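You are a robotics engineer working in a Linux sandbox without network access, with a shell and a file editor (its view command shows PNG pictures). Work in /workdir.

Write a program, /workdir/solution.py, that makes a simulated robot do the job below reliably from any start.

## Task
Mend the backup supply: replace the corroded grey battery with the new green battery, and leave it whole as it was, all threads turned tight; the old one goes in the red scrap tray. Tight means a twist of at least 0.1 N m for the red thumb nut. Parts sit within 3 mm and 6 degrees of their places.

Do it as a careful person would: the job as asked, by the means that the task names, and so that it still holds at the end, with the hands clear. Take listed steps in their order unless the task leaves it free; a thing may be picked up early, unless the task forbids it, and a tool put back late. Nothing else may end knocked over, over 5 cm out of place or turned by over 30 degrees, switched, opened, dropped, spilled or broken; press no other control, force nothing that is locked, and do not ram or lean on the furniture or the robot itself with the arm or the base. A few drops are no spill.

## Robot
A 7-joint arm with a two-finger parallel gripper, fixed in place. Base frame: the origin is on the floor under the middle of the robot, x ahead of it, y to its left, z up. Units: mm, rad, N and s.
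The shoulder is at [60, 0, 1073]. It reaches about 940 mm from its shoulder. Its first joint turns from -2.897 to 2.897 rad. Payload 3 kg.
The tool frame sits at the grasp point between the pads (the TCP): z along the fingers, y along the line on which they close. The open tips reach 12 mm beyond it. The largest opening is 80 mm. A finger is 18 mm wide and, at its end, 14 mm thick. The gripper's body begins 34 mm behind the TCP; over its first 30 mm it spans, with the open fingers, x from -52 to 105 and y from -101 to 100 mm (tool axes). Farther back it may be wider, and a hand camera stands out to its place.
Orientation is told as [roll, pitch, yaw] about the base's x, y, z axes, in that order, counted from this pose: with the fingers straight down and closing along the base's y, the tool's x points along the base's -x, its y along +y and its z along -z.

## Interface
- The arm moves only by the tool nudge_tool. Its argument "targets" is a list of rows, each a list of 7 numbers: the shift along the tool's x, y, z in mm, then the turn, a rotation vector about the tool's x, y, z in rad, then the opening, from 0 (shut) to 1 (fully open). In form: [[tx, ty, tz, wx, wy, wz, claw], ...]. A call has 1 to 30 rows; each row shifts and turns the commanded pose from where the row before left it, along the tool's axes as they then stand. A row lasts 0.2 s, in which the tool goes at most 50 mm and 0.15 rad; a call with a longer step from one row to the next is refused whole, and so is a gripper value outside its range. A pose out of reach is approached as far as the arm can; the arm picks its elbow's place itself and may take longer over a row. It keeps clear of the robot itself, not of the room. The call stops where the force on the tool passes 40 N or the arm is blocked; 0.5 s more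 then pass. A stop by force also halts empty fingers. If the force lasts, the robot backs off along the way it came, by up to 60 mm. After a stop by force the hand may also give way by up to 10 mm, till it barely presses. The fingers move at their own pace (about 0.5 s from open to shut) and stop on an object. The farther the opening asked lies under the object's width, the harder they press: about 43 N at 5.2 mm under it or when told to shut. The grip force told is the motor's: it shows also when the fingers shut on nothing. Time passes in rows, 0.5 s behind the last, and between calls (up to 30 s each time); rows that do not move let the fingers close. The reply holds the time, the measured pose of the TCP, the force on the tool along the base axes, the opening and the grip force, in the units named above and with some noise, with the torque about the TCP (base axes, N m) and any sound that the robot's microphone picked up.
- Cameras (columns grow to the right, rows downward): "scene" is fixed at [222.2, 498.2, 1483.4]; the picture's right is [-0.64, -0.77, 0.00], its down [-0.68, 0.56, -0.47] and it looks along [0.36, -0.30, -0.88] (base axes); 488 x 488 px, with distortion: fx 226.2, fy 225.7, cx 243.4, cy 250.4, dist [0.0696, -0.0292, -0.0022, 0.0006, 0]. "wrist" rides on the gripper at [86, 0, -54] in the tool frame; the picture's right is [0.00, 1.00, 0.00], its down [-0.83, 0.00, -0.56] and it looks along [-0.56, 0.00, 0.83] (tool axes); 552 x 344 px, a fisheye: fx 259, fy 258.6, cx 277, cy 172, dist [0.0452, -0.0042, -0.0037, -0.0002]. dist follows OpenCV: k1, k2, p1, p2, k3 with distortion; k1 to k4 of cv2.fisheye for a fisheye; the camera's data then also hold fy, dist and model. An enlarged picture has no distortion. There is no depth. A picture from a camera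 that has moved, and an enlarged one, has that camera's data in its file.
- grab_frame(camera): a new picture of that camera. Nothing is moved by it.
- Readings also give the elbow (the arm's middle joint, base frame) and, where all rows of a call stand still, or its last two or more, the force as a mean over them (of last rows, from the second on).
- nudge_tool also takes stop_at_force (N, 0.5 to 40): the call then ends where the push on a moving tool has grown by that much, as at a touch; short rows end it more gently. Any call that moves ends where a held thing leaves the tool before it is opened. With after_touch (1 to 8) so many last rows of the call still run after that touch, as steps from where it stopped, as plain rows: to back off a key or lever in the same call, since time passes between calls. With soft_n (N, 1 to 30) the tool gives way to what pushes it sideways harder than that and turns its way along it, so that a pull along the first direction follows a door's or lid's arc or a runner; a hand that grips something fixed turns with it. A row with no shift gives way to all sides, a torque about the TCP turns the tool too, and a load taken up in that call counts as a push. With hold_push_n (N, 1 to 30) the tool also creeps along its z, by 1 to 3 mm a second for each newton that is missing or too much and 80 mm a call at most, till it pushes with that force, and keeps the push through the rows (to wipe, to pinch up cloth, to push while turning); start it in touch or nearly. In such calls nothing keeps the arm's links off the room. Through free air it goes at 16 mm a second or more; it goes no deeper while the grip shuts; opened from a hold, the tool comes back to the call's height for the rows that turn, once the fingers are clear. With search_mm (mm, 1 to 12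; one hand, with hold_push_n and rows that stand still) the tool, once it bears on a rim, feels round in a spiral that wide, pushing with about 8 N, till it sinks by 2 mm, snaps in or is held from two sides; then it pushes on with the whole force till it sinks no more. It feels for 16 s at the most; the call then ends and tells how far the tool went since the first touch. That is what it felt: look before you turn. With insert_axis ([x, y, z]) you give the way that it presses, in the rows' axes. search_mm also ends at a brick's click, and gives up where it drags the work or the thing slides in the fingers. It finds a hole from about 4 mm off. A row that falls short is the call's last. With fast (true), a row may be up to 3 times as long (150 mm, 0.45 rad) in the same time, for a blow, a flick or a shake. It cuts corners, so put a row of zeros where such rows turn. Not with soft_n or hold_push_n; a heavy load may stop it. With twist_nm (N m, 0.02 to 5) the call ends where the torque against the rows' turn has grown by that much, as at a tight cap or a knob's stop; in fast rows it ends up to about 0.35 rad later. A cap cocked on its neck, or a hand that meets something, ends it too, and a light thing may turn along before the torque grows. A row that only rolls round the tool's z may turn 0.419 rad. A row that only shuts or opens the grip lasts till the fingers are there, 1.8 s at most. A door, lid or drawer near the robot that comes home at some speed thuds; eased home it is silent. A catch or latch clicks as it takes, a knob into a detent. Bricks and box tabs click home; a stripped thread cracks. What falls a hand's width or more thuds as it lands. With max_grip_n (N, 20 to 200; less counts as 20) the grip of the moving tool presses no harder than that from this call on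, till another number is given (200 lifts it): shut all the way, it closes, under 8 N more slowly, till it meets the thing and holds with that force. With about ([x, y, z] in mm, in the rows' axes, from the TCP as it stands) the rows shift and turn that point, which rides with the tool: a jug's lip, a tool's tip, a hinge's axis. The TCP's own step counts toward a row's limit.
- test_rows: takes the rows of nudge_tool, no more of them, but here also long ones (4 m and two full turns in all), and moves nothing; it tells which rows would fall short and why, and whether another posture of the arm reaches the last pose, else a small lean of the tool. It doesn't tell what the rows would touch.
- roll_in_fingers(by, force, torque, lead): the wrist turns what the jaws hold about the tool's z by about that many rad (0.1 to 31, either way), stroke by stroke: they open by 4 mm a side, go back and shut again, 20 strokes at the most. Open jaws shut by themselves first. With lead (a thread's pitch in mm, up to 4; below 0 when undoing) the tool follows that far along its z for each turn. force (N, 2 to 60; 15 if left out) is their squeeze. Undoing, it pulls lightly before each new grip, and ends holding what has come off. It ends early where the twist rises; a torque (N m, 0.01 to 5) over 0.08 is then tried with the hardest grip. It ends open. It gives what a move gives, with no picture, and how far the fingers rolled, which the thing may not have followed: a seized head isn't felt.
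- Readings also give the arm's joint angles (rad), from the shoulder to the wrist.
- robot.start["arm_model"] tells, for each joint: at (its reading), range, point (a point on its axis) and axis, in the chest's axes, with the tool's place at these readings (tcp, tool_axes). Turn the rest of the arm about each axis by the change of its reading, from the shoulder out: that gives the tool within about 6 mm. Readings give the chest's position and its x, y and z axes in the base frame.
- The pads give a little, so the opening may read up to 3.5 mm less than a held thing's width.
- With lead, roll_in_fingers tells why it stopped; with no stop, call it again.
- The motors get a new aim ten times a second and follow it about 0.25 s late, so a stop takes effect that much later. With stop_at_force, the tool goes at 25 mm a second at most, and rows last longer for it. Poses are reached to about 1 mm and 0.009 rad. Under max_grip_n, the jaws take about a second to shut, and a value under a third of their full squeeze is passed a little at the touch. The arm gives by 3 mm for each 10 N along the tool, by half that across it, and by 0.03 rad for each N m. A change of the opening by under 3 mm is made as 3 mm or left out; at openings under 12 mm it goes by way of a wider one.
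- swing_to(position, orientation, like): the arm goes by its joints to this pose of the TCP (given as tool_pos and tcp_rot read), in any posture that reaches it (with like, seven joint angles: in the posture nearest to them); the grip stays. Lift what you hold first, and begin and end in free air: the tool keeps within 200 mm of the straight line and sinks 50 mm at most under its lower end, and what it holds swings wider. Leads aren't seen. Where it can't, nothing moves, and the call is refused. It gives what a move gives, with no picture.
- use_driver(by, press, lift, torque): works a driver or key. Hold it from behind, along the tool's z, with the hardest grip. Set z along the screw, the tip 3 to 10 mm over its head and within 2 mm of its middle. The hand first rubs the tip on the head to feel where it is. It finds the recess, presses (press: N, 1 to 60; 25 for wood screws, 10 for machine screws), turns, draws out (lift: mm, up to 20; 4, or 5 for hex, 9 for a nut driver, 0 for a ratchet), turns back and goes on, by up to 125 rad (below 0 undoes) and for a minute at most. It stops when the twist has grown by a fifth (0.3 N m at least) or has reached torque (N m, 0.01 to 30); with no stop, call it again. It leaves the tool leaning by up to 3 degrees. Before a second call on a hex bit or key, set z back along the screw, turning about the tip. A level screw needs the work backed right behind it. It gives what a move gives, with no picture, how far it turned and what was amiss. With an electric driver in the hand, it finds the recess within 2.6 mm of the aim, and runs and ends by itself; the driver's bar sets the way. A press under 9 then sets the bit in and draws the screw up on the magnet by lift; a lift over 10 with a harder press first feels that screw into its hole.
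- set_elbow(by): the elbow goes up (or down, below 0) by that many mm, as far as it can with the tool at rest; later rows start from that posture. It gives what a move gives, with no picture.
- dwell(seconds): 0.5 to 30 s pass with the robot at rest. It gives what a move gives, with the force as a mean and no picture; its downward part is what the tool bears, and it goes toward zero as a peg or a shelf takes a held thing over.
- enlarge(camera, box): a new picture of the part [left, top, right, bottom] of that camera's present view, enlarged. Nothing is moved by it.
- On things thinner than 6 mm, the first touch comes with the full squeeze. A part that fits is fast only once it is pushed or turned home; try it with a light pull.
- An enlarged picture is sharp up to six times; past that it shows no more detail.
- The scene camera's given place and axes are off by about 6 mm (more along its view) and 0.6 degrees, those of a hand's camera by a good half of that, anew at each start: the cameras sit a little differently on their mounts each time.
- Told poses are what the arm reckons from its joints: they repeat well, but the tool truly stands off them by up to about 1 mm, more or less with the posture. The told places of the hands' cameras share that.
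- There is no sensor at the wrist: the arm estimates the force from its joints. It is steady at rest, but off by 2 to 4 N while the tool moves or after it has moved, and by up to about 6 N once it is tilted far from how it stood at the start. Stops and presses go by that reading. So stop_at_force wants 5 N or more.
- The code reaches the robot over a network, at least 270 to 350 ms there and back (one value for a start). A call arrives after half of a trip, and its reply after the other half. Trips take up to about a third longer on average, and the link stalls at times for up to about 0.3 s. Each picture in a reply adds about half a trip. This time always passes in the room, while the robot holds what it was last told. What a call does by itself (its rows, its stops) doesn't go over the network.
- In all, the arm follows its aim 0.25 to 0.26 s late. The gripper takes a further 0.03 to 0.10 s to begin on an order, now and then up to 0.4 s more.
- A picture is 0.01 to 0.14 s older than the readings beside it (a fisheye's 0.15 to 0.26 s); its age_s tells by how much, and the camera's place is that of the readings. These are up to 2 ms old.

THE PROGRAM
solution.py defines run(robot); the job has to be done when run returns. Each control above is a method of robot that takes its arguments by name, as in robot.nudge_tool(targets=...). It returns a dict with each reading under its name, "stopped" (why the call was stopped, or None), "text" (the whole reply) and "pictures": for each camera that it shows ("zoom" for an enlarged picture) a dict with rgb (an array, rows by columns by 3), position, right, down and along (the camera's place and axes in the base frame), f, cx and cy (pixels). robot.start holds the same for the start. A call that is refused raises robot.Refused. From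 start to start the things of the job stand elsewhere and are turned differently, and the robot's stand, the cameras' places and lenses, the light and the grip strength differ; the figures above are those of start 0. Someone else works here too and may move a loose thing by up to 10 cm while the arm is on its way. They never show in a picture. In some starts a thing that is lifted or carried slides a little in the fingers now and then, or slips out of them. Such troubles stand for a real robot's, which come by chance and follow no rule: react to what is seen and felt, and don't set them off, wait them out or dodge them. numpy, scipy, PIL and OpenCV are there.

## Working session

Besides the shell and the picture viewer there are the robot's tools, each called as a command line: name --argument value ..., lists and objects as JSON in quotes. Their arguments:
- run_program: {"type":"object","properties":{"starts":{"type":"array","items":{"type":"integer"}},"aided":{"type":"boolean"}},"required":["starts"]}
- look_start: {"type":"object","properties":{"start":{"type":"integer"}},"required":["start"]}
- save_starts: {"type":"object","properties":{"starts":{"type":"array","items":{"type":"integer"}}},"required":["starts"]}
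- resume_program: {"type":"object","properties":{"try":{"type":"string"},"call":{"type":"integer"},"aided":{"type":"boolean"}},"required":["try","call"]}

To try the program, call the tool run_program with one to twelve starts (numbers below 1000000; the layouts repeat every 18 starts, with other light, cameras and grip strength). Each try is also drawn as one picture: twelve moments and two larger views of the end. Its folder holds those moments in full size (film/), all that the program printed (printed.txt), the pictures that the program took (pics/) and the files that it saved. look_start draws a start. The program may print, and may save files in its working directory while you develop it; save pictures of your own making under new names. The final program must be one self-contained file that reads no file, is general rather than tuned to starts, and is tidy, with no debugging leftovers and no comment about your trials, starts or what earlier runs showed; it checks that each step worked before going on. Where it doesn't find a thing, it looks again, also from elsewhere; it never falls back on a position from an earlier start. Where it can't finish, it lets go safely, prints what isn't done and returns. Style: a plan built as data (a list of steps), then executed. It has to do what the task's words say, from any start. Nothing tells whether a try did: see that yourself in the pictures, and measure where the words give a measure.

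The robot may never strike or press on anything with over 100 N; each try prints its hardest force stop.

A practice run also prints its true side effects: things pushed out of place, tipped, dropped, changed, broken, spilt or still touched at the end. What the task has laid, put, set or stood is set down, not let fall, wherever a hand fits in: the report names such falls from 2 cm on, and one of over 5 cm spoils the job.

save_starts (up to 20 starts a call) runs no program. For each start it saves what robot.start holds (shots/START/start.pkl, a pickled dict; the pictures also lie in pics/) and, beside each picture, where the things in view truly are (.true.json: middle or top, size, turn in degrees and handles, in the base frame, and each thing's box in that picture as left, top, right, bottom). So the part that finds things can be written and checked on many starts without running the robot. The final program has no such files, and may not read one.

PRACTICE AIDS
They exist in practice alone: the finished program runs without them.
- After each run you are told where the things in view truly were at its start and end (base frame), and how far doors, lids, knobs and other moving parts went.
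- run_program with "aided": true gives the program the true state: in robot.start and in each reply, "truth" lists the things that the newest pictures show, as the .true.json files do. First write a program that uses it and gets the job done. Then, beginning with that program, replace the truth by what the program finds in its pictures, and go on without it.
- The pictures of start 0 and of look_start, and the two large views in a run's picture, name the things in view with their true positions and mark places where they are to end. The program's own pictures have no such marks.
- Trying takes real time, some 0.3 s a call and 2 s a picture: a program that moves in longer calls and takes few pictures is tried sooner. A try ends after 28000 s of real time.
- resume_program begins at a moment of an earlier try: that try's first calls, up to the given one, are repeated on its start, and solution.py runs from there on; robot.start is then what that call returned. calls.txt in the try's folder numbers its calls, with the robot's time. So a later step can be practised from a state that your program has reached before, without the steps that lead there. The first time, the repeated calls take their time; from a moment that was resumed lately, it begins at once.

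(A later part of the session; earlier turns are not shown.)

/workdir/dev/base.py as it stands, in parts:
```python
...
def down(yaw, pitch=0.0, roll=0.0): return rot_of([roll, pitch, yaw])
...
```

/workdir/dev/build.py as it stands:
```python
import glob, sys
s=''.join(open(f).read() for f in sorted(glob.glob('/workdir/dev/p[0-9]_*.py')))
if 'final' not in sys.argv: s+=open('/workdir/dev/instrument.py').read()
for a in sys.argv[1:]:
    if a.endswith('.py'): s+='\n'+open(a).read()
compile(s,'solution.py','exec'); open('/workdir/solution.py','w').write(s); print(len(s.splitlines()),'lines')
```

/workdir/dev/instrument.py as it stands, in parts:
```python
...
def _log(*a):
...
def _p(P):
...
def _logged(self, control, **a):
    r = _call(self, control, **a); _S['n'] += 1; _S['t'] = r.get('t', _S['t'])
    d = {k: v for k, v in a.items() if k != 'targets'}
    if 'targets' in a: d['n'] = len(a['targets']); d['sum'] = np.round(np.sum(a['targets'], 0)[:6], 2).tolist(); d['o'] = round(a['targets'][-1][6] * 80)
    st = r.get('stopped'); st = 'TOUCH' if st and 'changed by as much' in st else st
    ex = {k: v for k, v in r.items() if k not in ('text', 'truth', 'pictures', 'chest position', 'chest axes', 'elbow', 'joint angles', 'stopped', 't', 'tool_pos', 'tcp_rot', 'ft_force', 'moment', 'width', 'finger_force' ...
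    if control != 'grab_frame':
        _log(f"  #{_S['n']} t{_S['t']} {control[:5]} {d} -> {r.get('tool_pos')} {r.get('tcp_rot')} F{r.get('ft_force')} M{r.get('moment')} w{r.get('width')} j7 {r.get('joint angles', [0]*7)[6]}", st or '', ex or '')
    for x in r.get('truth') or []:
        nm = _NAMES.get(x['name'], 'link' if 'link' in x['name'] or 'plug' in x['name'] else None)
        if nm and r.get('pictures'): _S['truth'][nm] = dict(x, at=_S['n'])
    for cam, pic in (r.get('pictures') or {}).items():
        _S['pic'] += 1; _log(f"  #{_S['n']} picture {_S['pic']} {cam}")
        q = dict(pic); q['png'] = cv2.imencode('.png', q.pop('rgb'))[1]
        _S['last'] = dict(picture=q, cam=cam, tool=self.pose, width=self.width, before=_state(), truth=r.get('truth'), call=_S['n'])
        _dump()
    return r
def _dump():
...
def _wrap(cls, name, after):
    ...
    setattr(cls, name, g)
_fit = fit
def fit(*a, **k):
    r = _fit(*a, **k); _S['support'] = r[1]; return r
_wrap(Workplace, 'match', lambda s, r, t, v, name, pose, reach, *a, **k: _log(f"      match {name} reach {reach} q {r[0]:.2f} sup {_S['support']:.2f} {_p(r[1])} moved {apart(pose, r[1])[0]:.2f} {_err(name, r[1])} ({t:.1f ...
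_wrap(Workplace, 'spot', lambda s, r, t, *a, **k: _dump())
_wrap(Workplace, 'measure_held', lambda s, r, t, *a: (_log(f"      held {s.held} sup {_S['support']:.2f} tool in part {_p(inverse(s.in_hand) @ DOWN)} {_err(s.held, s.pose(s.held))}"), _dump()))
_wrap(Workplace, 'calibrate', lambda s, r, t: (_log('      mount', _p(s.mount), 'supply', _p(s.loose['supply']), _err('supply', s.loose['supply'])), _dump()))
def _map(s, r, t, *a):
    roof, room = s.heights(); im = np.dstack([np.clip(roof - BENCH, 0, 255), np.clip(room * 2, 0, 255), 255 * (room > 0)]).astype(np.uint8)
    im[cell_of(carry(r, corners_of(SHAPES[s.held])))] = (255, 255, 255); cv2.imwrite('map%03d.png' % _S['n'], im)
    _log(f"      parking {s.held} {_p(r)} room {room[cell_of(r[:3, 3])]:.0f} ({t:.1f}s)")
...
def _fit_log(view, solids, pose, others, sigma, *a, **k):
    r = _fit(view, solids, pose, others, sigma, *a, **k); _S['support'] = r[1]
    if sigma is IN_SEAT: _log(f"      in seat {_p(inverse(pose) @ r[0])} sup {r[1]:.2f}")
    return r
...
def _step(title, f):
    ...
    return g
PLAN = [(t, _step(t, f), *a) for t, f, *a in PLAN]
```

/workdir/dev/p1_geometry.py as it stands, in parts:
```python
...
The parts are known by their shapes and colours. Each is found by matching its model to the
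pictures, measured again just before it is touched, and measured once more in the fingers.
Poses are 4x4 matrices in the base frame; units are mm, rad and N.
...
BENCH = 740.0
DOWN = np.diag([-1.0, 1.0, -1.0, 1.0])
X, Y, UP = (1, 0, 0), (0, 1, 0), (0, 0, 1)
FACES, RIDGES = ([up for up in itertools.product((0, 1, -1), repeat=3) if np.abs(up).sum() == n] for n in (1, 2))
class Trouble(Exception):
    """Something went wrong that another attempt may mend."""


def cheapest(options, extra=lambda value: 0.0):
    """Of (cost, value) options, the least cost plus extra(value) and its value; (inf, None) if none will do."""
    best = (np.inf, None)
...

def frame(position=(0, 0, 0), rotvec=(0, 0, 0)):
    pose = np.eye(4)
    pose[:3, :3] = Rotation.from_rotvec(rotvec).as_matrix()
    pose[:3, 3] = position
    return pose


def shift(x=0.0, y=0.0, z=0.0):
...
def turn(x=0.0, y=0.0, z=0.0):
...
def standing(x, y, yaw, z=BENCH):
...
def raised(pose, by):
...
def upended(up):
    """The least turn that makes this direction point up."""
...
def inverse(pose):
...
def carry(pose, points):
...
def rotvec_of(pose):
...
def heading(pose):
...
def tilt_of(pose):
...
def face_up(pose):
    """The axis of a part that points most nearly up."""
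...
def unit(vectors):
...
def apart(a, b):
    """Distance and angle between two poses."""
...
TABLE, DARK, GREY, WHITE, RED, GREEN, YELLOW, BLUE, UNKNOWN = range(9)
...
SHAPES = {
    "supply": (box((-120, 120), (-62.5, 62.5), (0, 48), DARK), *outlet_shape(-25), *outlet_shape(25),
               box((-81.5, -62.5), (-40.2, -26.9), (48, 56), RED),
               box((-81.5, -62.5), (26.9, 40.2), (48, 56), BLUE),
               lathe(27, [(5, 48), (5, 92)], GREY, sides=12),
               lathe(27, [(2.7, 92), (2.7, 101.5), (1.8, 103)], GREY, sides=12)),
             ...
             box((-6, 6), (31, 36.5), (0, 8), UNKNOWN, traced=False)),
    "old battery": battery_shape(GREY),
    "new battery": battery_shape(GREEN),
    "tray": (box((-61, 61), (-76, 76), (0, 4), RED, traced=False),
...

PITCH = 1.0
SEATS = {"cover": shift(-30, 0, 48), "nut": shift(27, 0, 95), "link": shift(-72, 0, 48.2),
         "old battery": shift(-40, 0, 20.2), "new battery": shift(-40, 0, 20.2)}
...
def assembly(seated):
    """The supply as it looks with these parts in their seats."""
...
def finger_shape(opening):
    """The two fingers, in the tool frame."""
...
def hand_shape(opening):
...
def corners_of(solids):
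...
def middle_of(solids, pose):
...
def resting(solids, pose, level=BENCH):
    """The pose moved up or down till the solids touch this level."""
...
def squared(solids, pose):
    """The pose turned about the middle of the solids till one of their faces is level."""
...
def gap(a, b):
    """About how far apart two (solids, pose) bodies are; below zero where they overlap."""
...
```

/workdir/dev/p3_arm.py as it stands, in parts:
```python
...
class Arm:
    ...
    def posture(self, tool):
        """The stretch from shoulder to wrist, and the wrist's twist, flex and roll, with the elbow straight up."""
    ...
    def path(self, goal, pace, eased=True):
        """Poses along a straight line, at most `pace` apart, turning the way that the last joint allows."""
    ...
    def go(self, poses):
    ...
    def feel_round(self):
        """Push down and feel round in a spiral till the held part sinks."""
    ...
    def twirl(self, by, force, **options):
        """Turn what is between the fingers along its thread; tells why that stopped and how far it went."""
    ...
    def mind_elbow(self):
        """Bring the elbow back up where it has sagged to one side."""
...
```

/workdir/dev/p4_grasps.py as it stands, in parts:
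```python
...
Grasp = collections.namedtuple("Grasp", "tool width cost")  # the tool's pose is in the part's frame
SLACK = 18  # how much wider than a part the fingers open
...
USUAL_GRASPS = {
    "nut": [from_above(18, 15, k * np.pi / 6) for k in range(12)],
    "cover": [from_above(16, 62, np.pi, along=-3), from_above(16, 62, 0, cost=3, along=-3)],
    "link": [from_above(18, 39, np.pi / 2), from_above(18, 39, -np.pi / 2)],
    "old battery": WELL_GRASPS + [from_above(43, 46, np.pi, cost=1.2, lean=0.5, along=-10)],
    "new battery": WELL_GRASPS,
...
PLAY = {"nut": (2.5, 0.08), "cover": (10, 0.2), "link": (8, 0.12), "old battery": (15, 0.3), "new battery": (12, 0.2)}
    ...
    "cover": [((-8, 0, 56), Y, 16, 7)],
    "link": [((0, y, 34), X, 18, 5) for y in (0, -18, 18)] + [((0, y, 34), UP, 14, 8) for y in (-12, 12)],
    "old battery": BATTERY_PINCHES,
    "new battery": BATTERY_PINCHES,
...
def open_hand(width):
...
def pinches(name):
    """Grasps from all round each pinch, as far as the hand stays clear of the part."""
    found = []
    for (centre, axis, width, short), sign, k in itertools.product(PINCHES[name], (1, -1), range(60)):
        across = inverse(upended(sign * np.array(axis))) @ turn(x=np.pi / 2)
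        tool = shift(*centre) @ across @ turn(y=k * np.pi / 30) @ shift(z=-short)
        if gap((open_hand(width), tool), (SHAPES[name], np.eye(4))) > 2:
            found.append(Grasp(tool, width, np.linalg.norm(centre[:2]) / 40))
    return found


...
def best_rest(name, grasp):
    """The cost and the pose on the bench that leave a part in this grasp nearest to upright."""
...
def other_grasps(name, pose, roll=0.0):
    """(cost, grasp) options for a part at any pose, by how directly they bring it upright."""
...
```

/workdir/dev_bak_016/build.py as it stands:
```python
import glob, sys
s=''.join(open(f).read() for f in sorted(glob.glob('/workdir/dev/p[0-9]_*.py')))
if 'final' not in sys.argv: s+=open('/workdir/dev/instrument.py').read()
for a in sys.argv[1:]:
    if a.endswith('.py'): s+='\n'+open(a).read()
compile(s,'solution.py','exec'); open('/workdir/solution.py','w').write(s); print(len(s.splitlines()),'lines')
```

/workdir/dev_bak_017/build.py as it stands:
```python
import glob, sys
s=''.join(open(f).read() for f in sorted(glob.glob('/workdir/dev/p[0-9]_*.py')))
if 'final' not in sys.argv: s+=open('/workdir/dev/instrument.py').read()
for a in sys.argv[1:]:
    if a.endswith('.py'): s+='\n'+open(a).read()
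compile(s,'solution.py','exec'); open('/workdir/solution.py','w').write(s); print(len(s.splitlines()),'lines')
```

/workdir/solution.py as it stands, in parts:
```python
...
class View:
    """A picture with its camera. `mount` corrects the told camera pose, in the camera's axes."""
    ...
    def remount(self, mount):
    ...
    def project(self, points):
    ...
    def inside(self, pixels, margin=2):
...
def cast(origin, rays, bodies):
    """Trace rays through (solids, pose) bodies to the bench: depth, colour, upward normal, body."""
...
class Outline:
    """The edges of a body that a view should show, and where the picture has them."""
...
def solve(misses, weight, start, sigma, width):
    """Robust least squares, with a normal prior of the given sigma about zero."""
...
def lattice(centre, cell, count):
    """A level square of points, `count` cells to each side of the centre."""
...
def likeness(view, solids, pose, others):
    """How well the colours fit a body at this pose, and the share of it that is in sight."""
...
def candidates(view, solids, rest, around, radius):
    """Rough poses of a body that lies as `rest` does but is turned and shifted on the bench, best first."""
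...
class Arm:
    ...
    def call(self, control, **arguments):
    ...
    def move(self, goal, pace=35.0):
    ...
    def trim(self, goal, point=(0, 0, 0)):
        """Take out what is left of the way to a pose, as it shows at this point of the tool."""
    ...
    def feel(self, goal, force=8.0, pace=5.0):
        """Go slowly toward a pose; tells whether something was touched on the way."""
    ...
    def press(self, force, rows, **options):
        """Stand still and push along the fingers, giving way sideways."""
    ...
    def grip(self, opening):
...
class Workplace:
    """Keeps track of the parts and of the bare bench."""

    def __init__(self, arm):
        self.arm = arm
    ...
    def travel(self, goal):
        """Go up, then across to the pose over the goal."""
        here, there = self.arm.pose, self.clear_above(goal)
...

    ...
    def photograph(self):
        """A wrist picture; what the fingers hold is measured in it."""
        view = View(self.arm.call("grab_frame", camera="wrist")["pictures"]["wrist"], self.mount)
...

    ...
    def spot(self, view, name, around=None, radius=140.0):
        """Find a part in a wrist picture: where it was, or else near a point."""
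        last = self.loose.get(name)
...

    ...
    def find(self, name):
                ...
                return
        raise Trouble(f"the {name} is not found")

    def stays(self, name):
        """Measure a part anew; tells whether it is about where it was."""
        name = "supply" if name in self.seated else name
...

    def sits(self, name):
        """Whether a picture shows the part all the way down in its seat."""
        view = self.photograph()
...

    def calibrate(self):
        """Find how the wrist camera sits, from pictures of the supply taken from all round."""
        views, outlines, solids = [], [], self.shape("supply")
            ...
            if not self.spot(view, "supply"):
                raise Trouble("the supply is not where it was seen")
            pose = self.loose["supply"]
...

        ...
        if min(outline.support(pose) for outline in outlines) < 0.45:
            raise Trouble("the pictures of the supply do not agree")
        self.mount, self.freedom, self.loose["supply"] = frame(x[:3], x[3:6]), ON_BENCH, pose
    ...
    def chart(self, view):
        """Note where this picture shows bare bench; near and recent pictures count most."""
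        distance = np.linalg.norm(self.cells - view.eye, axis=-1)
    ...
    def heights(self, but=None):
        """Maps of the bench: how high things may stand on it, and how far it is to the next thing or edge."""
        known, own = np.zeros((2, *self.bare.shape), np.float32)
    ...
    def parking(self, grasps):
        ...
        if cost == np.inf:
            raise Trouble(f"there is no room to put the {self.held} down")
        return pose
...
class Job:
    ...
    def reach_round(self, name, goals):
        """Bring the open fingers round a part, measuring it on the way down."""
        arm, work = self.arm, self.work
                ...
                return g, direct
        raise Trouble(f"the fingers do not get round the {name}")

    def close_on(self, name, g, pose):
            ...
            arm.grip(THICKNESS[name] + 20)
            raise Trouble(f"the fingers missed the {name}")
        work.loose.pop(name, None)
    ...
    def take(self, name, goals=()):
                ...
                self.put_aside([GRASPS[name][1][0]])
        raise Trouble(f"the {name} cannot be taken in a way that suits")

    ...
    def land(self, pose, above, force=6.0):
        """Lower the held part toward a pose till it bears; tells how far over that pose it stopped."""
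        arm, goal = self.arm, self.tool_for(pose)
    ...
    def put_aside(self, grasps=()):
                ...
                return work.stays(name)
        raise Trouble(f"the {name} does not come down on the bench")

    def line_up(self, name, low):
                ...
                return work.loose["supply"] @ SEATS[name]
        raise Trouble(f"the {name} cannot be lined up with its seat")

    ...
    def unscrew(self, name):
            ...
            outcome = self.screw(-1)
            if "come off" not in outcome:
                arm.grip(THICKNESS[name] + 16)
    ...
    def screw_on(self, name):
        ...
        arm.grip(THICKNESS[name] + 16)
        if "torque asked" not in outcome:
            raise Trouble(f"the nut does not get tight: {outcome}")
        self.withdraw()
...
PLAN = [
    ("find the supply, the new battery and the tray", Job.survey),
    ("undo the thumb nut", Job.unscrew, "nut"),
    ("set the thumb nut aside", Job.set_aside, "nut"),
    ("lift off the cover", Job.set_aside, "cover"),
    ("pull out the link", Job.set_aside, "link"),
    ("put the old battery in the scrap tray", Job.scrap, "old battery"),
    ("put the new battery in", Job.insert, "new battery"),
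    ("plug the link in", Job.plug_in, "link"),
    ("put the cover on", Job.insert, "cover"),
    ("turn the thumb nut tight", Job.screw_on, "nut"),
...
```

```bash
cd /workdir && python3 - <<'EOF'
p='dev/p4_grasps.py'; s=open(p).read()
s=s.replace('''    "link": [((0, y, 34), X, 18, 5) for y in (0, -18, 18)] + [((0, y, 34), UP, 14, 8) for y in (-12, 12)],
''','''    "link": [((0, 0, 34), X, 18, 5), ((0, -34, 20), X, 17, 3), ((0, 34, 20), X, 17, 3),
             ((0, -12, 34), UP, 14, 8), ((0, 12, 34), UP, 14, 8)],
''')
s=s.replace("np.linalg.norm(centre[:2]) / 40","np.linalg.norm(centre[:2]) / 20")
open(p,'w').write(s)
EOF
python3 /tmp/t.py | grep -A6 ^link
cat > dev/p5_workplace.py <<'EOF'


# ---------------------------------------------------------------- what is where

CLEAR = BENCH + 132.0  # over this height nothing is in the way
CELL, CELLS = 10.0, 110
SURE, FAIR = 0.68, 0.5  # qualities of a match
SIDES = (0.0, 1.7, -1.3, 3.1)
PALM = np.array([(x, y, -34) for x in range(-52, 106, 26) for y in range(-100, 101, 25)], float)

# Freedoms of a fit: along x, y, z and about them.
ON_BENCH = (6, 6, 0.3, 0.001, 0.001, 0.06)
PERCHED = (8, 8, 8, 0.15, 0.15, 0.15)
UNCALIBRATED = (10, 10, 10, 0.01, 0.01, 0.05)
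IN_SEAT = (0.5, 0.5, 3, 0.02, 0.02, 0.02)
HELD_FAST = (0.3, 0.3, 0.2, 0.001, 0.002, 0.003)
HELD_SLIPPED = (3, 0.4, 3, 0.004, 0.06, 0.006)
HELD_ASKEW = (3, 3, 3, 0.15, 0.1, 0.02)
MOUNT = (4, 4, 10, 0.006, 0.006, 0.006)


def cell_of(points):
    return tuple(np.moveaxis(np.clip(np.round(points[..., :2] / CELL).astype(int) + CELLS, 0, 2 * CELLS), -1, 0))


class Workplace:
    """Keeps track of the parts and of the bare bench."""

    def __init__(self, arm):
        self.arm = arm
        self.mount, self.freedom = np.eye(4), UNCALIBRATED
        self.loose = {}
        self.seated = frozenset({"old battery", "link", "cover", "nut"})
        self.held, self.in_hand, self.held_is_seen = None, None, False
        self.cells = lattice((0, 0, BENCH), CELL, CELLS)
        self.bare, self.seen = np.zeros((2, *self.cells.shape[:2]))

    def seat(self, name):
        return self.loose["supply"] @ SEATS[name]

    def pose(self, name):
        if name == self.held:
            return self.arm.pose @ self.in_hand
        return self.seat(name) if name in self.seated else self.loose[name]

    def shape(self, name):
        return assembly(self.seated) if name == "supply" else SHAPES[name]

    def bodies(self, but=None):
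        return [(self.shape(name), pose) for name, pose in self.loose.items() if name != but]

    def level_at(self, point):
        """The height of the bench, or of the supply or the tray, at this point."""
        stands = [(self.shape(name), self.loose[name]) for name in ("supply", "tray") if name in self.loose]
        return CLEAR - cast(np.array([*point[:2], CLEAR]), -np.array([UP], float), stands)[0][0]

    def settled(self, name, pose):
        """The pose squared up and let down on what lies beneath."""
        solids = SHAPES[name]
        level = self.level_at(middle_of(solids, pose)) if name in SEATS else BENCH
        return resting(solids, squared(solids, pose), level)

    def note_release(self, seated=False):
        if seated:
            self.seated |= {self.held}
        else:
            self.loose[self.held] = self.settled(self.held, self.pose(self.held))
        self.held = None

    # Moving about

    def depth(self, tool):
        """How far the hand, with what it holds, reaches down among the parts at this pose."""
        lowest = carry(tool, corners_of(hand_shape(80)))[:, 2].min()
        if self.held:
            lowest = min(lowest, carry(tool @ self.in_hand, corners_of(SHAPES[self.held]))[:, 2].min())
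        return max(CLEAR - lowest, 0)

    def clear_above(self, tool):
        return raised(tool, self.depth(tool))

    def withdraw(self):
        """Back empty fingers off what they are round, and go up."""
        if not self.held and self.depth(self.arm.pose) > 8:
            self.arm.move(self.arm.pose @ shift(z=-45), pace=20.0)
        if self.depth(self.arm.pose) > 8:
            self.arm.move(self.clear_above(self.arm.pose), pace=20.0)

    def travel(self, goal):
        """Go up, then across to the pose over the goal."""
        self.withdraw()
        self.arm.mind_elbow()
        self.arm.go([self.clear_above(pose) for pose in self.arm.path(self.clear_above(goal), pace=35.0)])
        self.arm.mind_elbow()
        self.check_hold()

    def check_hold(self):
        if self.held and self.arm.width < 8:
            raise Trouble(f"the {self.held} has slipped out of the fingers")

    # Looking

    def photograph(self):
        """A wrist picture; what the fingers hold is measured in it."""
        view = View(self.arm.call("grab_frame", camera="wrist")["pictures"]["wrist"], self.mount)
        self.check_hold()
        view.hand = [(finger_shape(round(self.arm.width)), self.arm.pose)]
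        if self.held:
            self.measure_held(view)
            view.hand.append((SHAPES[self.held], self.pose(self.held)))
        self.chart(view)
        return view

    def measure_held(self, view):
        """Fit the held part with more and more freedom, as long as that fits clearly better."""
        tool, solids, others = self.arm.pose, SHAPES[self.held], view.hand + self.bodies()
        best = (0.3, self.pose(self.held))
        for freedom, reach, slid in ((HELD_FAST, 1.0, 0), (HELD_SLIPPED, 3.0, 0), (HELD_SLIPPED, 9.0, 0),
                                     (HELD_ASKEW, 9.0, 0), (HELD_ASKEW, 9.0, 0.3), (HELD_ASKEW, 9.0, -0.3)):
            if best[0] < 0.85 and (not slid or best[0] < 0.55):
                pose, support = fit(view, solids, tool @ turn(y=slid) @ self.in_hand, others, freedom, reach, tool)
                best = (support, pose) if support > best[0] + 0.1 else best
        self.held_is_seen, self.in_hand = best[0] > 0.3, inverse(tool) @ best[1]

    def match(self, view, name, rough, reach):
        """Fit a part near a rough pose, lying flat or else perched on something: the quality, and the pose."""
        solids, others = self.shape(name), self.bodies(but=name)
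        starts = [(self.settled(name, rough), self.freedom, 0.0)]
        if name in SEATS and any(gap((solids, rough), other) < 15 for other in others):
            starts.append((rough, PERCHED, 0.08))
        best = (0.0, rough)
        for pose, freedom, doubt in starts:
            pose, support = fit(view, solids, pose, others + view.hand, freedom, reach)
            if 0.2 < support < 0.85:
                pose, support = fit(view, solids, pose, others + view.hand, freedom, 3.0)
            like, seen = likeness(view, solids, pose, others + view.hand)
            quality = support * min(like / 0.6, 1) - doubt
            if quality > best[0] and seen > 0.15 and carry(pose, corners_of(solids))[:, 2].min() > BENCH - 3 * freedom[2] - 2:
                best = (quality, pose)
        return best

    def guesses(self, view, name, around, radius):
        """Batches of rough poses of a part, the likeliest first, each with its doubt and its reach."""
        solids, known, last = self.shape(name), self.bodies(but=name), self.loose.get(name)

        def search(rests, count):
            return [pose for rest in rests for _, pose in candidates(view, solids, rest, around, radius, known)[:count]]

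        if last is not None:
            yield 0.0, 4.0, [last]
        yield 0.02, 12.0, search([shift(z=BENCH) if last is None else self.settled(name, last)], 4)
        if name in SEATS and last is not None:
            yield 0.02, 12.0, [last, self.seat(name)]
            levels = {BENCH} | {round(self.level_at(spot)) for spot in lattice(around, 30, 1).reshape(-1, 3)}
            for ups in (FACES, RIDGES):
                yield 0.08, 12.0, search([resting(solids, upended(up), level) for up in ups for level in levels], 2)

    def spot(self, view, name, around=None, radius=140.0):
        """Find a part in a wrist picture: where it was, or else near a point."""
        last, best = self.loose.get(name), (0.0, None)
        around = middle_of(SHAPES[name], last) if around is None else around
        for doubt, reach, poses in self.guesses(view, name, around, radius):
            for rough in poses:
                quality, pose = self.match(view, name, rough, reach)
                quality -= doubt + (0 if last is None else 0.015 * apart(pose, last)[1])
                best = (quality, pose) if quality > best[0] else best
            if best[0] > SURE:
                break
        if best[0] > FAIR:
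            self.loose[name] = best[1]
        return best[0] > FAIR

    def sightings(self, picture, name):
        """Points at which a scene picture shows the like of a part, best first."""
        points = []
        for score, pose in candidates(View(picture), self.shape(name), shift(z=BENCH), self.arm.shoulder, 950.0):
            if score > 0.42 and all(np.linalg.norm(pose[:3, 3] - other) > 100 for other in points):
                points.append(pose[:3, 3])
        return points

    def places_to_look(self, name):
        """Points and sides to look from: where the part was, where the scene camera sees its like, all round."""
        scene = self.arm.robot.start["pictures"]["scene"]
        if name in self.loose:
            yield from itertools.product([middle_of(SHAPES[name], self.loose[name])], SIDES)
        else:
            yield from itertools.product(self.sightings(scene, name)[:1], SIDES[:2])
        ahead = self.arm.bearing(np.add(scene["position"], np.multiply(scene["along"], 900)))
        sweep = [carry(standing(*self.arm.shoulder[:2], ahead + by), (600, 0, 0)) for by in (0, 0.5, -0.5, 1.0, -1.0)]
        for side in SIDES[:2]:
            scene = self.arm.call("grab_frame", camera="scene")["pictures"]["scene"]
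            yield from itertools.product(self.sightings(scene, name)[:2] + sweep, [side])

    def vantage(self, point, side=0.0):
        """A pose that shows this point of the bench from this side, beside what the fingers hold."""
        bearing = self.arm.bearing(point) - (0.3 if self.held else 0)
        distance = np.clip(np.linalg.norm((point - self.arm.shoulder)[:2]), 400, 740)
        over = standing(*self.arm.shoulder[:2], bearing, BENCH + 220) @ shift(distance)
        return over @ turn(z=side) @ shift(-50) @ DOWN

    def find(self, name):
        for point, side in self.places_to_look(name):
            if self.arm.strain(self.vantage(point, side)) < np.inf:
                self.travel(self.vantage(point, side))
                if self.spot(self.photograph(), name, point, 260.0):
                    return
        raise Trouble(f"the {name} is not found")

    def stays(self, name):
        """Measure a part anew; tells whether it is about where it was."""
        name = "supply" if name in self.seated else name
        before = self.loose[name]
        if not self.spot(self.photograph(), name):
            self.find(name)
            return False
        distance, angle = apart(before, self.loose[name])
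        return distance < 5 and angle < (0.3 if name == "nut" else 0.08)

    def sits(self, name):
        """Whether a picture shows the part all the way down in its seat."""
        self.withdraw()
        view = self.photograph()
        if not self.spot(view, "supply"):
            self.find("supply")
            view = self.photograph()
        others = [(assembly(self.seated - {name}), self.loose["supply"])] + self.bodies(but="supply") + view.hand
        pose, support = fit(view, SHAPES[name], self.seat(name), others, IN_SEAT, 4.0)
        distance, angle = apart(self.seat(name), pose)
        return support > 0.4 and distance < 2.2 and angle < 0.07

    def calibrate(self):
        """Find how the wrist camera sits, from pictures of the supply taken from all round."""
        views, outlines, solids = [], [], self.shape("supply")
        for side, height in ((-1.3, 205), (0.2, 175), (1.7, 205), (3.1, 175)):
            x, y = self.loose["supply"][:2, 3]
            self.travel(standing(x, y, self.arm.bearing((x, y)) + side, BENCH + height) @ shift(10) @ DOWN)
            view = self.photograph()
            if not self.spot(view, "supply"):
                raise Trouble("the supply is not where it was seen")
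            views.append(view)
            outlines.append(Outline(view, solids, self.loose["supply"], view.hand))
            outlines[-1].search(self.loose["supply"], 0)

        def place(x):
            for view in views:
                view.remount(frame(x[:3], x[3:6]))
            return standing(*(x[6:] + [*last[:2, 3], heading(last)]))

        def misses(x):
            pose = place(x)
            return np.concatenate([outline.misses(pose) for outline in outlines])

        last, x, sigma = self.loose["supply"], np.zeros(9), np.r_[MOUNT, 20, 20, 0.1]
        for width in (30, 8, 2, 0.8, 0.8):
            x = solve(misses, np.concatenate([outline.weight for outline in outlines]), x, sigma, width)
        pose = place(x)
        if min(outline.support(pose) for outline in outlines) < 0.45:
            raise Trouble("the pictures of the supply do not agree")
        self.mount, self.freedom, self.loose["supply"] = frame(x[:3], x[3:6]), ON_BENCH, pose
        self.bare[:], self.seen[:] = 0, 0
        for view in views:
            self.chart(view)

    # Room on the bench

    def chart(self, view):
        """Note where this picture shows bare bench; near and recent pictures count most."""
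        distance = np.linalg.norm(self.cells - view.eye, axis=-1)
        near = (distance < 650) & view.inside(view.project(self.cells))
        if near.any():
            points, unhidden = self.cells[near], near.copy()
            colours, sight = view.colours(points)
            unhidden[near] = sight & (cast(view.eye, unit(points - view.eye), self.bodies())[3] < 0)
            sight = ndimage.binary_erosion(unhidden, np.ones((3, 3)))[near]
            weight, kept = sight * (300 / distance[near]) ** 3, np.where(sight, 0.7, 1)
            self.bare[near] = kept * self.bare[near] + weight * colours[:, TABLE]
            self.seen[near] = kept * self.seen[near] + weight

    def maps(self, but=None):
        """Maps of the bench: how high things may stand on it, and how far it is to the next thing or edge."""
        known, own = np.zeros((2, *self.bare.shape), np.float32)
        for name, pose in self.loose.items():
            for corners in sorted((carry(pose, s.corners) for s in self.shape(name)), key=lambda c: c[:, 2].max()):
                outline = cv2.convexHull(np.stack(cell_of(corners)[::-1], -1).astype(np.int32))
                cv2.fillConvexPoly(own if name == but else known, outline, corners[:, 2].max() - BENCH)
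        free = ((self.bare > 0.6 * self.seen) | (own > 0)) & (known == 0)
        beyond_edge = np.any([free[cell_of(share * self.cells)] for share in np.linspace(0.3, 1, 30)], axis=0)
        strange = ndimage.distance_transform_edt(~free & (known == 0) & beyond_edge)
        roof = BENCH + np.maximum(known, np.minimum(1.9 * CELL * strange, 280))
        return roof, CELL * ndimage.distance_transform_edt(free)

    def judge(self, but=None):
        """A function that tells how awkward a grasp of a part at a pose is for the arm and the hand."""
        roof, bodies = self.maps(but)[0], self.bodies(but)

        def awkwardness(pose, grasp):
            tool, hand = pose @ grasp.tool, open_hand(grasp.width)
            strain = self.arm.strain(tool)
            if strain == np.inf:
                return strain
            room = min([carry(tool, corners_of(hand))[:, 2].min() - BENCH] + [gap((hand, tool), b) for b in bodies])
            palm = carry(tool, PALM)
            headroom = (palm[:, 2] - roof[cell_of(palm)]).min()
            return np.inf if room < -1 else strain + max(1.5 - room, 0) + max(10 - headroom, 0) / 6

        return awkwardness

    def parking(self, rest, grasp, next_grasps):
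        """A roomy place nearby to set the held part down as `rest` lies, where one of the next grasps can be made."""
        solids, room, awkwardness = SHAPES[self.held], self.maps()[1], self.judge()
        rest = shift(*-middle_of(solids, rest)[:2]) @ rest
        corners = carry(rest, corners_of(solids))
        footprint = np.array(list(itertools.product(*np.linspace(corners.min(0), corners.max(0), 5).T[:2], [0])))
        reach = np.linalg.norm(self.cells[..., :2] - self.arm.shoulder[:2], axis=-1)
        spots = self.cells[::2, ::2][((room > 30) & (reach > 350) & (reach < 760))[::2, ::2]]
        way, options = np.linalg.norm(spots - self.pose(self.held)[:3, 3], axis=1), []
        for yaw in np.arange(12) * np.pi / 6:
            margin = room[cell_of(spots[:, None] + carry(turn(z=yaw), footprint))].min(1)
            cost = np.where(margin > 20, (100 - np.minimum(margin, 100)) ** 2 / 900 + way / 120, np.inf)
            options += [(cost[k], standing(*spots[k, :2], yaw, 0) @ rest) for k in np.argsort(cost)[:60]]

        def handling(pose):
            cost = awkwardness(pose, grasp) + 0.4 * abs(self.arm.posture(pose @ grasp.tool)[3] - self.arm.roll)
            return cost if cost == np.inf else cost + cheapest(next_grasps, lambda later: awkwardness(pose, later))[0]

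        pose = cheapest(options, handling)[1]
        if pose is None:
            raise Trouble(f"there is no room to put the {self.held} down")
        return pose
EOF
cat > dev/p6_job.py <<'EOF'


# ---------------------------------------------------------------- the job

# Heights over its seat: where a part is last measured, where it starts to creep, and under which it has found its way.
Entry = collections.namedtuple("Entry", "look creep found")
ENTRIES = {"new battery": Entry(42, 32, 1.8), "link": Entry(25, 11, 3.0),
           "cover": Entry(60, 14, 1.8), "nut": Entry(20, 11, 6.5)}
THREAD = 33.0  # rad that the nut runs freely down its stud
TIGHT = 0.25  # N m; the nut needs 0.1, and the arm's sense of twist is coarse
ATTEMPTS = 5


class Job:
    def __init__(self, robot):
        self.arm = Arm(robot)
        self.work = Workplace(self.arm)

    # Choosing

    def goals(self, name):
        """(cost, pose) options for where a part is to end: its seat, or near the middle of the tray."""
        if name != "old battery":
            return [(0.0, self.work.seat(name))]
        tray, corners, options = self.work.loose["tray"], corners_of(SHAPES[name]), []
        inward = np.clip(2 * unit((self.arm.shoulder - tray[:3, 3]) @ tray[:3, :2]), -1, 1)
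        for yaw in np.arange(24) * np.pi / 12:
            play = TRAY_INSIDE - np.abs(carry(turn(z=yaw), corners)[:, :2]).max(0) - 8
            options += [(share + max(15 - play.min(), 0) / 10, tray @ standing(*share * play * inward, yaw, 4))
                        for share in (0, 0.5, 1) if play.min() > 0]
        return options

    def best_goal(self, name, grasp, awkwardness):
        return cheapest(self.goals(name), lambda goal: awkwardness(goal, grasp))

    def usual_grasps(self, name):
        """(cost, grasp) options with which an upright part can be brought to its goal."""
        awkwardness = self.work.judge(but=name)
        return [(grasp.cost + self.best_goal(name, grasp, awkwardness)[0], grasp) for grasp in USUAL_GRASPS[name]]

    def choose_grasp(self, name):
        """A usual grasp where one can be made, else one to set the part down better with."""
        pose, awkwardness = self.work.pose(name), self.work.judge(but=name)
        usual = self.usual_grasps(name) if tilt_of(pose) < 0.6 else []
        for options in itertools.chain([usual], (other_grasps(name, pose, roll) for roll in (0, 0.14, 0.27, 0.4))):
            grasp = cheapest(options, lambda option: awkwardness(pose, option))[1]
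            if grasp is not None:
                return grasp
        raise Trouble(f"the {name} lies where the fingers cannot get at it")

    def present_grasp(self):
        return Grasp(inverse(self.work.in_hand), self.arm.width, 0.0)

    def suits(self, name):
        """Whether the held part can be brought to its goal as it sits in the fingers."""
        sideways, angle = PLAY[name]
        offsets = [self.work.in_hand @ grasp.tool for grasp in USUAL_GRASPS[name]]
        return (any(np.linalg.norm(off[:2, 3]) < sideways and tilt_of(off) < angle for off in offsets)
                and self.best_goal(name, self.present_grasp(), self.work.judge())[0] < np.inf)

    # Taking

    def reach_round(self, name):
        """Bring the open fingers round a part, measuring it on the way down."""
        arm, work = self.arm, self.work
        for _ in range(5):
            grasp = self.choose_grasp(name)
            work.travel(work.pose(name) @ grasp.tool @ shift(z=-70))
            arm.grip(grasp.width + SLACK + 2)
            if not work.stays(name):
                continue
            if arm.feel(work.pose(name) @ grasp.tool @ shift(z=-28)) or not work.stays(name):
                continue
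            goal = work.pose(name) @ grasp.tool
            if not arm.feel(goal, pace=3.0):
                arm.trim(goal)
            if apart(arm.pose, goal)[0] < 3:
                return grasp
        raise Trouble(f"the fingers do not get round the {name}")

    def unscrew(self):
        for force in (20, 20, 20, 60, 60, 60):
            if "come off" in self.arm.twirl(-31, force)[0]:
                return
        raise Trouble("the nut does not come off its stud")

    def pick(self, name):
        """Grip a part and lift it, slowly at first."""
        arm, work = self.arm, self.work
        grasp = self.reach_round(name)
        off = inverse(arm.pose) @ work.pose(name) @ grasp.tool
        if name == "nut" and name in work.seated:
            self.unscrew()
            off = np.eye(4)
        arm.grip(0)
        if not 0.6 < arm.width / grasp.width < 1.3:
            raise Trouble(f"the fingers missed the {name}")
        work.loose.pop(name, None)
        work.seated -= {name}
        work.held, work.in_hand = name, frame(off[:3, 3] * [1, 0, 1], rotvec_of(off) * [0, 1, 0]) @ inverse(grasp.tool)
        arm.move(raised(arm.pose, 16), pace=2.0)
        work.withdraw()
        work.check_hold()

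    def take(self, name):
        """End with the part lifted in a grasp that suits its goal, setting it down to turn it where needed."""
        for _ in range(5):
            if self.work.held != name:
                self.pick(name)
            if self.suits(name):
                return
            self.put_down()
        raise Trouble(f"the {name} cannot be taken in a way that suits")

    # Putting down

    def tool_for(self, pose):
        return pose @ inverse(self.work.in_hand)

    def land(self, pose, creep, force=6.0):
        """Lower the held part toward a pose till it bears; tells how far over that pose it stopped."""
        arm, goal = self.arm, self.tool_for(pose)
        if not arm.feel(raised(goal, creep)):
            arm.trim(raised(goal, creep), self.work.in_hand[:3, 3])
            arm.feel(raised(goal, -10), force, pace=1.5)
        self.work.check_hold()
        return arm.pose[2, 3] - goal[2, 3]

    def let_go(self, seated=False):
        self.work.note_release(seated)
        self.arm.grip(self.arm.width + SLACK)
        self.work.withdraw()

    def put_down(self):
        """Set the held part on a bare piece of bench, as near to upright as its grasp allows."""
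        work, name = self.work, self.work.held
        for _ in range(4):
            rest = best_rest(name, self.present_grasp())[1]
            if rest is None:
                break
            upright = face_up(rest) == UP
            later = self.usual_grasps(name) if upright else sorted(other_grasps(name, rest), key=lambda o: o[0])[:12]
            pose = work.parking(rest, self.present_grasp(), later)
            work.travel(self.tool_for(pose))
            work.photograph()
            roomy = work.maps()[1][cell_of(carry(pose, corners_of(SHAPES[name])))].min() > 15
            if (roomy and work.judge()(pose, self.present_grasp()) < np.inf
                    and self.land(pose, 8) < (5 if work.held_is_seen else 12)):
                self.let_go()
                work.stays(name)
                return
        raise Trouble(f"the {name} does not come down on the bench")

    def line_up(self, name):
        """Hold the part just over its seat, with both newly measured; the cover hides the supply from there."""
        arm, work, height = self.arm, self.work, ENTRIES[name].look
        for _ in range(5):
            self.take(name)
            work.travel(self.tool_for(work.seat(name) @ shift(45 if name == "cover" else 0, 0, height)))
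            if not (work.stays("supply") and self.suits(name)):
                continue
            if name == "cover":
                work.travel(self.tool_for(work.seat(name)))
            if arm.feel(self.tool_for(raised(work.seat(name), height))):
                continue
            if name == "cover" or work.stays("supply") and self.suits(name):
                return
        raise Trouble(f"the {name} cannot be lined up with its seat")

    def enter(self, name):
        """Bring a part down on its seat, feeling round for the way where it stops short."""
        self.line_up(name)
        seat, entry = self.work.seat(name), ENTRIES[name]
        if self.land(seat, entry.creep, force=5.0 if name == "nut" else 7.0) > entry.found:
            self.arm.feel_round()
            self.arm.press(2, 5)
            if self.work.pose(name)[2, 3] - seat[2, 3] > entry.found:
                raise Trouble(f"the {name} does not find its seat")

    def tighten(self):
        """Run the nut down with a light grip, then turn it with a hard one till the twist stops it twice running."""
        run = 0.0
        for _ in range(3):
            stop, rolled = self.arm.twirl(THREAD - run if run > 2 else 31, 20)
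            run += rolled
            if stop or run > THREAD - 1:
                break
        stops = 0
        for _ in range(8):
            stop, rolled = self.arm.twirl(2 if stops else 12, 60, torque=TIGHT)
            stops = 0 if "torque asked" not in stop else stops + 1 if rolled < 0.5 else 1
            if stops > 1:
                return
        raise Trouble("the nut does not get tight")

    # The actions

    def survey(self, name):
        self.work.find(name)
        self.work.calibrate()

    def locate(self, name):
        self.work.find(name)

    def set_aside(self, name):
        if not self.is_aside(name):
            if self.work.held != name:
                self.pick(name)
            self.put_down()

    def scrap(self, name):
        work = self.work
        for _ in range(4):
            if self.is_in_tray(name):
                return
            self.take(name)
            goal = self.best_goal(name, self.present_grasp(), work.judge())[1]
            in_tray = inverse(work.loose["tray"]) @ goal
            work.travel(self.tool_for(goal))
            if work.stays("tray") and self.suits(name) and self.land(work.loose["tray"] @ in_tray, 8) < 5:
                return self.let_go()
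        raise Trouble(f"the {name} does not come down in the tray")

    def insert(self, name):
        self.enter(name)
        self.let_go(seated=True)

    def plug_in(self, name):
        """Push the link home; if it is not heard to snap, push on it once more with shut fingers."""
        arm = self.arm
        arm.heard = ""
        self.enter(name)
        arm.press(30, 12)
        arm.press(2, 10)
        self.let_go(seated=True)
        if "snap" not in arm.heard:
            arm.grip(0)
            self.work.stays("supply")
            on_top = raised(self.work.seat(name) @ self.choose_grasp(name).tool, 14)
            arm.feel(raised(on_top, -6))
            arm.press(30, 10)
            arm.feel(raised(arm.pose, -4), force=10.0, pace=0.5)
            arm.press(2, 10)

    def screw_on(self, name):
        self.enter(name)
        self.arm.press(4, 6)
        self.work.check_hold()
        self.work.note_release(seated=True)
        self.tighten()
        self.arm.grip(USUAL_GRASPS[name][0].width + SLACK)

    def stand_clear(self, name):
        self.work.travel(self.work.vantage(self.work.pose(name)[:3, 3]))

    # The checks

    def is_known(self, name):
        return name in self.work.loose

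    def is_aside(self, name):
        work = self.work
        return name in work.loose and gap((SHAPES[name], work.pose(name)), (SHAPES["supply"], work.pose("supply"))) > 15

    def is_in_tray(self, name):
        if name not in self.work.loose:
            return False
        corners = carry(inverse(self.work.pose("tray")) @ self.work.pose(name), corners_of(SHAPES[name]))
        return bool((np.abs(corners[:, :2]) < TRAY_INSIDE + 3).all()) and tilt_of(self.work.pose(name)) < 0.1

    def is_seen_in_tray(self, name):
        self.work.find("tray")
        self.work.stays(name)
        return self.is_in_tray(name)

    def is_seated(self, name):
        """A part that is not seen in its seat counts as loose from then on; the nut may be on its thread."""
        if self.work.sits(name):
            return True
        if name != "nut":
            self.work.seated -= {name}
            self.work.loose[name] = self.work.seat(name)
        return False

    # Mending and giving up

    def recover(self, name):
        """Get clear, and look for the part if it is not in the fingers."""
        arm, work = self.arm, self.work
        if work.held:
            arm.grip(0)
            if arm.width < 8:
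                work.note_release()
        elif arm.opening == 0 and arm.width > 2:
            arm.grip(arm.width + SLACK)
        work.withdraw()
        if name in work.loose:
            work.find(name)

    def carry_out(self, step):
        """Do a step till its check holds; tells whether it did."""
        for attempt in range(ATTEMPTS):
            try:
                if attempt:
                    self.recover(step.part)
                step.action(self, step.part)
                if step.check(self, step.part):
                    return True
                print(f"Tried to {step.title}, but the check does not bear it out.")
            except MISHAPS as mishap:
                print(f"Tried to {step.title}, but {mishap}.")
        return False

    def give_up(self):
        """Set down what is held, wherever that can be done, and take the hand clear."""
        arm, work = self.arm, self.work
        with contextlib.suppress(*MISHAPS):
            self.recover(None)
            if work.held:
                self.put_down()
        with contextlib.suppress(*MISHAPS):
            if work.held and arm.feel(raised(arm.pose, BENCH - arm.pose[2, 3])):
                self.let_go()
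            work.withdraw()


Step = collections.namedtuple("Step", "title part action check")
PLAN = [
    Step("find the supply", "supply", Job.survey, Job.is_known),
    Step("find the new battery", "new battery", Job.locate, Job.is_known),
    Step("find the scrap tray", "tray", Job.locate, Job.is_known),
    Step("undo the thumb nut and set it aside", "nut", Job.set_aside, Job.is_aside),
    Step("lift off the cover", "cover", Job.set_aside, Job.is_aside),
    Step("pull out the link", "link", Job.set_aside, Job.is_aside),
    Step("put the old battery in the scrap tray", "old battery", Job.scrap, Job.is_seen_in_tray),
    Step("put the new battery in", "new battery", Job.insert, Job.is_seated),
    Step("plug the link in", "link", Job.plug_in, Job.is_seated),
    Step("put the cover on", "cover", Job.insert, Job.is_seated),
    Step("turn the thumb nut on tight", "nut", Job.screw_on, Job.is_seated),
    Step("make sure of the old battery in the tray", "old battery", Job.scrap, Job.is_seen_in_tray),
    Step("take the hand clear", "supply", Job.stand_clear, Job.is_known),
]


def run(robot):
    job = Job(robot)
    for index, step in enumerate(PLAN):
        if not job.carry_out(step):
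            job.give_up()
            print("Not done: " + "; ".join(left.title for left in PLAN[index:]) + ".")
            return
    print("Done: the new battery is in, the supply is closed, and the old battery is in the scrap tray.")
EOF
python3 - <<'EOF'
p='/workdir/dev/p1_geometry.py'; s=open(p).read()
s=s.replace('''    """Something went wrong that another attempt may mend."""
''','''    """Something went wrong that another attempt may mend."""


MISHAPS = (Trouble, ValueError, ArithmeticError, LookupError, cv2.error)
''')
s=s.replace('PITCH = 1.0\n','PITCH = 1.0  # of the stud\'s thread\nTRAY_INSIDE = np.array([61.0, 76.0])\n')
open(p,'w').write(s)
p='/workdir/dev/instrument.py'; s=open(p).read()
s=s.replace(''' w{r.get('width')} j7 {r.get('joint angles', [0]*7)[6]}"''',''' w{r.get('width')} j357 {np.round(r.get('joint angles', [0]*7), 2)[2::2].tolist()}"''')
s=s.replace("roof, room = s.heights()","roof, room = s.maps()")
s=s.replace('''held {s.held} sup {_S['support']:.2f} tool in part {_p(inverse(s.in_hand) @ DOWN)}''','''held {s.held} seen {s.held_is_seen} sups {_sups()} tool in part {_p(inverse(s.in_hand) @ DOWN)}''')
s=s.replace('''q {r[0]:.2f} sup {_S['support']:.2f}''','''q {r[0]:.2f} sups {_sups()}''')
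s=s.replace('''_fit = fit
def fit(*a, **k):
    r = _fit(*a, **k); _S['support'] = r[1]; return r
''','''_fit = fit
def _sups(): return '/'.join('%.0f' % (100 * x) for x in _S.pop('sups', []))
''')
s=s.replace('''r = _fit(view, solids, pose, others, sigma, *a, **k); _S['support'] = r[1]
    if sigma is IN_SEAT: _log(f"      in seat {_p(inverse(pose) @ r[0])} sup {r[1]:.2f}")''','''r = _fit(view, solids, pose, others, sigma, *a, **k); _S.setdefault('sups', []).append(r[1])
    if sigma is IN_SEAT: _log(f"      in seat {_p(inverse(pose) @ r[0])} sup {_sups()}")''')
s=s.replace("_wrap(Workplace, 'spot', lambda s, r, t, *a, **k: _dump())","_wrap(Workplace, 'spot', lambda s, r, t, v, name, *a, **k: (_dump(), t > 3 or not r) [1] and _log(f'      spot {name} {r} {_p(s.loose.get(name))} ({t:.1f}s)'))\n_wrap(Job, 'choose_grasp', lambda s, r, t, name: _log(f'      grasp {name} {_p(r.tool @ DOWN)} w{r.width} posture {np.round(s.arm.posture(s.work.pose(name) @ r.tool), 2)} ({t:.1f}s)'))")
s=s.replace("PLAN = [(t, _step(t, f), *a) for t, f, *a in PLAN]","""PLAN = [st._replace(action=_step(st.title, st.action)) for st in PLAN]
_print = print
def print(*a): _print(*a); _log('>> ', *a)""")
open(p,'w').write(s)
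EOF
python3 dev/build.py && python3 -m pyflakes solution.py 2>&1 | head
```

```text
link 272 {(0, 1, 0): 1, (0, 0, 1): 0, (0, -1, 0): 1, (0, 0, -1): 2, (-1, 0, 0): 2, (1, 0, 0): 2} 0.2
   (0, 0, 1) cost 0.0 w 18 pick (0, 39) -> (0, 0, 1) (0, 39) tip 0 0.0
   (0, 0, -1) cost 24.2 w 17 pick (48, 23) -> (0, 1, 0) (-42, 76) tip 0 0.0
   (0, 1, 0) cost 2.6 w 18 pick (54, 43) -> (0, 0, 1) (-36, 38) tip 0 0.0
   (0, -1, 0) cost 2.6 w 18 pick (54, 43) -> (0, 0, 1) (-36, 38) tip 0 0.0
   (1, 0, 0) cost 23.6 w 14 pick (-24, 16) -> (0, -1, 0) (66, 55) tip 0 0.0
   (-1, 0, 0) cost 23.6 w 14 pick (-24, 16) -> (0, -1, 0) (66, 55) tip 0 0.0
1575 lines
python3.13: No module named pyflakes
```

```bash
cd /workdir && sed -i 's/self.arm.twirl(THREAD - run if run > 2 else 31, 20)/self.arm.twirl(min(THREAD - run, 31), 20)/' dev/p6_job.py && cat > dev/lint.py <<'EOF'
import ast, builtins, sys, re
src=open('/workdir/solution.py').read(); tree=ast.parse(src)
defs=set(dir(builtins)); attrs=set(); used=set(); usedattrs=set()
for n in ast.walk(tree):
    if isinstance(n,(ast.FunctionDef,ast.ClassDef)): defs.add(n.name); attrs.add(n.name)
    elif isinstance(n,ast.Name): (defs if isinstance(n.ctx,ast.Store) else used).add(n.id)
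    elif isinstance(n,ast.arg): defs.add(n.arg)
    elif isinstance(n,ast.alias): defs.add((n.asname or n.name).split('.')[0])
    elif isinstance(n,ast.ExceptHandler) and n.name: defs.add(n.name)
    elif isinstance(n,ast.Attribute):
        if isinstance(n.ctx,ast.Store): attrs.add(n.attr)
        elif ast.unparse(n.value) in('self','arm','work','self.arm','self.work','view','Job','job'): usedattrs.add(n.attr)
print('undefined',used-defs,'attrs',usedattrs-attrs-defs)
print('unused',[d for d in (defs|attrs)-set(dir(builtins)) if len(re.findall(r'\b%s\b'%d,src))<2])
print('long',[i+1 for i,l in enumerate(src.splitlines()) if len(l)>120])
EOF
python3 dev/build.py final && python3 dev/lint.py && python3 dev/build.py
```

```text
1496 lines
undefined set() attrs set()
unused []
long [953]
1575 lines
```

run_program --starts '[1,8]' --aided true

```text
start 1: the program crashed; ended at 0 s after 0 calls; force stops 0; side effects: none; picture: runs/025_start1/film.png
truly, at the start (base frame, mm): small backup supply middle [274.0, 480.0, 791.0], turned -40.0 degrees; new green battery middle [274.0, 804.0, 766.0], turned 163.0 degrees; battery cover middle [251.0, 500.0, 820.0], turned -40.0 degrees; red thumb nut middle [295.0, 463.0, 842.0], turned -40.0 degrees; red scrap tray top [643.0, 460.0, 744.0], turned 135.0 degrees
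truly, at the end (base frame, mm): small backup supply middle [274.0, 480.0, 791.0], turned -40.0 degrees; new green battery middle [274.0, 804.0, 766.0], turned 163.0 degrees; battery cover middle [251.0, 500.0, 820.0], turned -40.0 degrees; red thumb nut middle [295.0, 463.0, 842.0], turned -40.0 degrees; red scrap tray top [643.0, 460.0, 744.0], turned 135.0 degrees
Traceback (most recent call last):
  File "solution.py", line 1492, in run
    if not job.carry_out(step):
           ~~~~~~~~~~~~~^^^^^^
  File "solution.py", line 1450, in carry_out
    step.action(self, step.part)
    ~~~~~~~~~~~^^^^^^^^^^^^^^^^^
  File "solution.py", line 1567, in g
    _log(f"== {title} (call {_S['n']}, t {_S['t']})")
    ~~~~^^^^^^^^^^^^^^^^^^^^^^^^^^^^^^^^^^^^^^^^^^^^^
  File "solution.py", line 1503, in _log
    print(*a, file=_L); _L.flush()
    ~~~~~^^^^^^^^^^^^^
TypeError: print() got an unexpected keyword argument 'file'

start 8: the program crashed; ended at 0 s after 0 calls; force stops 0; side effects: none; picture: runs/025_start8/film.png
truly, at the start (base frame, mm): small backup supply middle [554.0, -141.0, 791.0], turned -109.0 degrees; new green battery middle [558.0, 97.0, 766.0], turned 149.0 degrees; battery cover middle [563.0, -113.0, 820.0], turned -109.0 degrees; red thumb nut middle [545.0, -167.0, 842.0], turned -109.0 degrees; red scrap tray top [630.0, -430.0, 744.0], turned 90.0 degrees; blue key switch middle [530.0, 295.0, 752.0], turned -90.0 degrees; red key switch middle [530.0, 340.0, 752.0], turned -90.0 degrees; green play keycap middle [595.0, 295.0, 745.0], turned -90.0 degrees; yellow key switch middle [530.0, 385.0, 752.0], turned -90.0 degrees; grey skip keycap middle [595.0, 340.0, 745.0], turned -90.0 degrees; plain silver knob middle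 [655.0, 295.0, 748.0], turned -90.0 degrees; white back keycap middle [595.0, 385.0, 745.0], turned -90.0 degrees; brown key switch middle [530.0, 430.0, 752.0], turned -90.0 degrees; gold thumb nut middle [655.0, 340.0, 747.0], turned -90.0 degrees; orange pause keycap middle [595.0, 430.0, 745.0], turned -90.0 degrees; plain silver knob middle [655.0, 385.0, 748.0], turned -90.0 degrees
truly, at the end (base frame, mm): small backup supply middle [554.0, -141.0, 791.0], turned -109.0 degrees; new green battery middle [558.0, 97.0, 766.0], turned 149.0 degrees; battery cover middle [563.0, -113.0, 820.0], turned -109.0 degrees; red thumb nut middle [545.0, -167.0, 842.0], turned -109.0 degrees; red scrap tray top [630.0, -430.0, 744.0], turned 90.0 degrees; blue key switch middle [530.0, 295.0, 752.0], turned -90.0 degrees; red key switch middle [530.0, 340.0, 752.0], turned -90.0 degrees; green play keycap middle [595.0, 295.0, 745.0], turned -90.0 degrees; yellow key switch middle [530.0, 385.0, 752.0], turned -90.0 degrees; grey skip keycap middle [595.0, 340.0, 745.0], turned -90.0 degrees; plain silver knob middle [655.0, 295.0, 748.0], turned -90.0 degrees; white back keycap middle [595.0, 385.0, 745.0], turned -90.0 degrees; brown key switch middle [530.0, 430.0, 752.0], turned -90.0 degrees; gold thumb nut middle [655.0, 340.0, 747.0], turned -90.0 degrees; orange pause keycap middle [595.0, 430.0, 745.0], turned -90.0 degrees; plain silver knob middle [655.0, 385.0, 748.0], turned -90.0 degrees
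Traceback (most recent call last):
  File "solution.py", line 1492, in run
    if not job.carry_out(step):
           ~~~~~~~~~~~~~^^^^^^
  File "solution.py", line 1450, in carry_out
    step.action(self, step.part)
    ~~~~~~~~~~~^^^^^^^^^^^^^^^^^
  File "solution.py", line 1567, in g
    _log(f"== {title} (call {_S['n']}, t {_S['t']})")
    ~~~~^^^^^^^^^^^^^^^^^^^^^^^^^^^^^^^^^^^^^^^^^^^^^
  File "solution.py", line 1503, in _log
    print(*a, file=_L); _L.flush()
    ~~~~~^^^^^^^^^^^^^
TypeError: print() got an unexpected keyword argument 'file'
```

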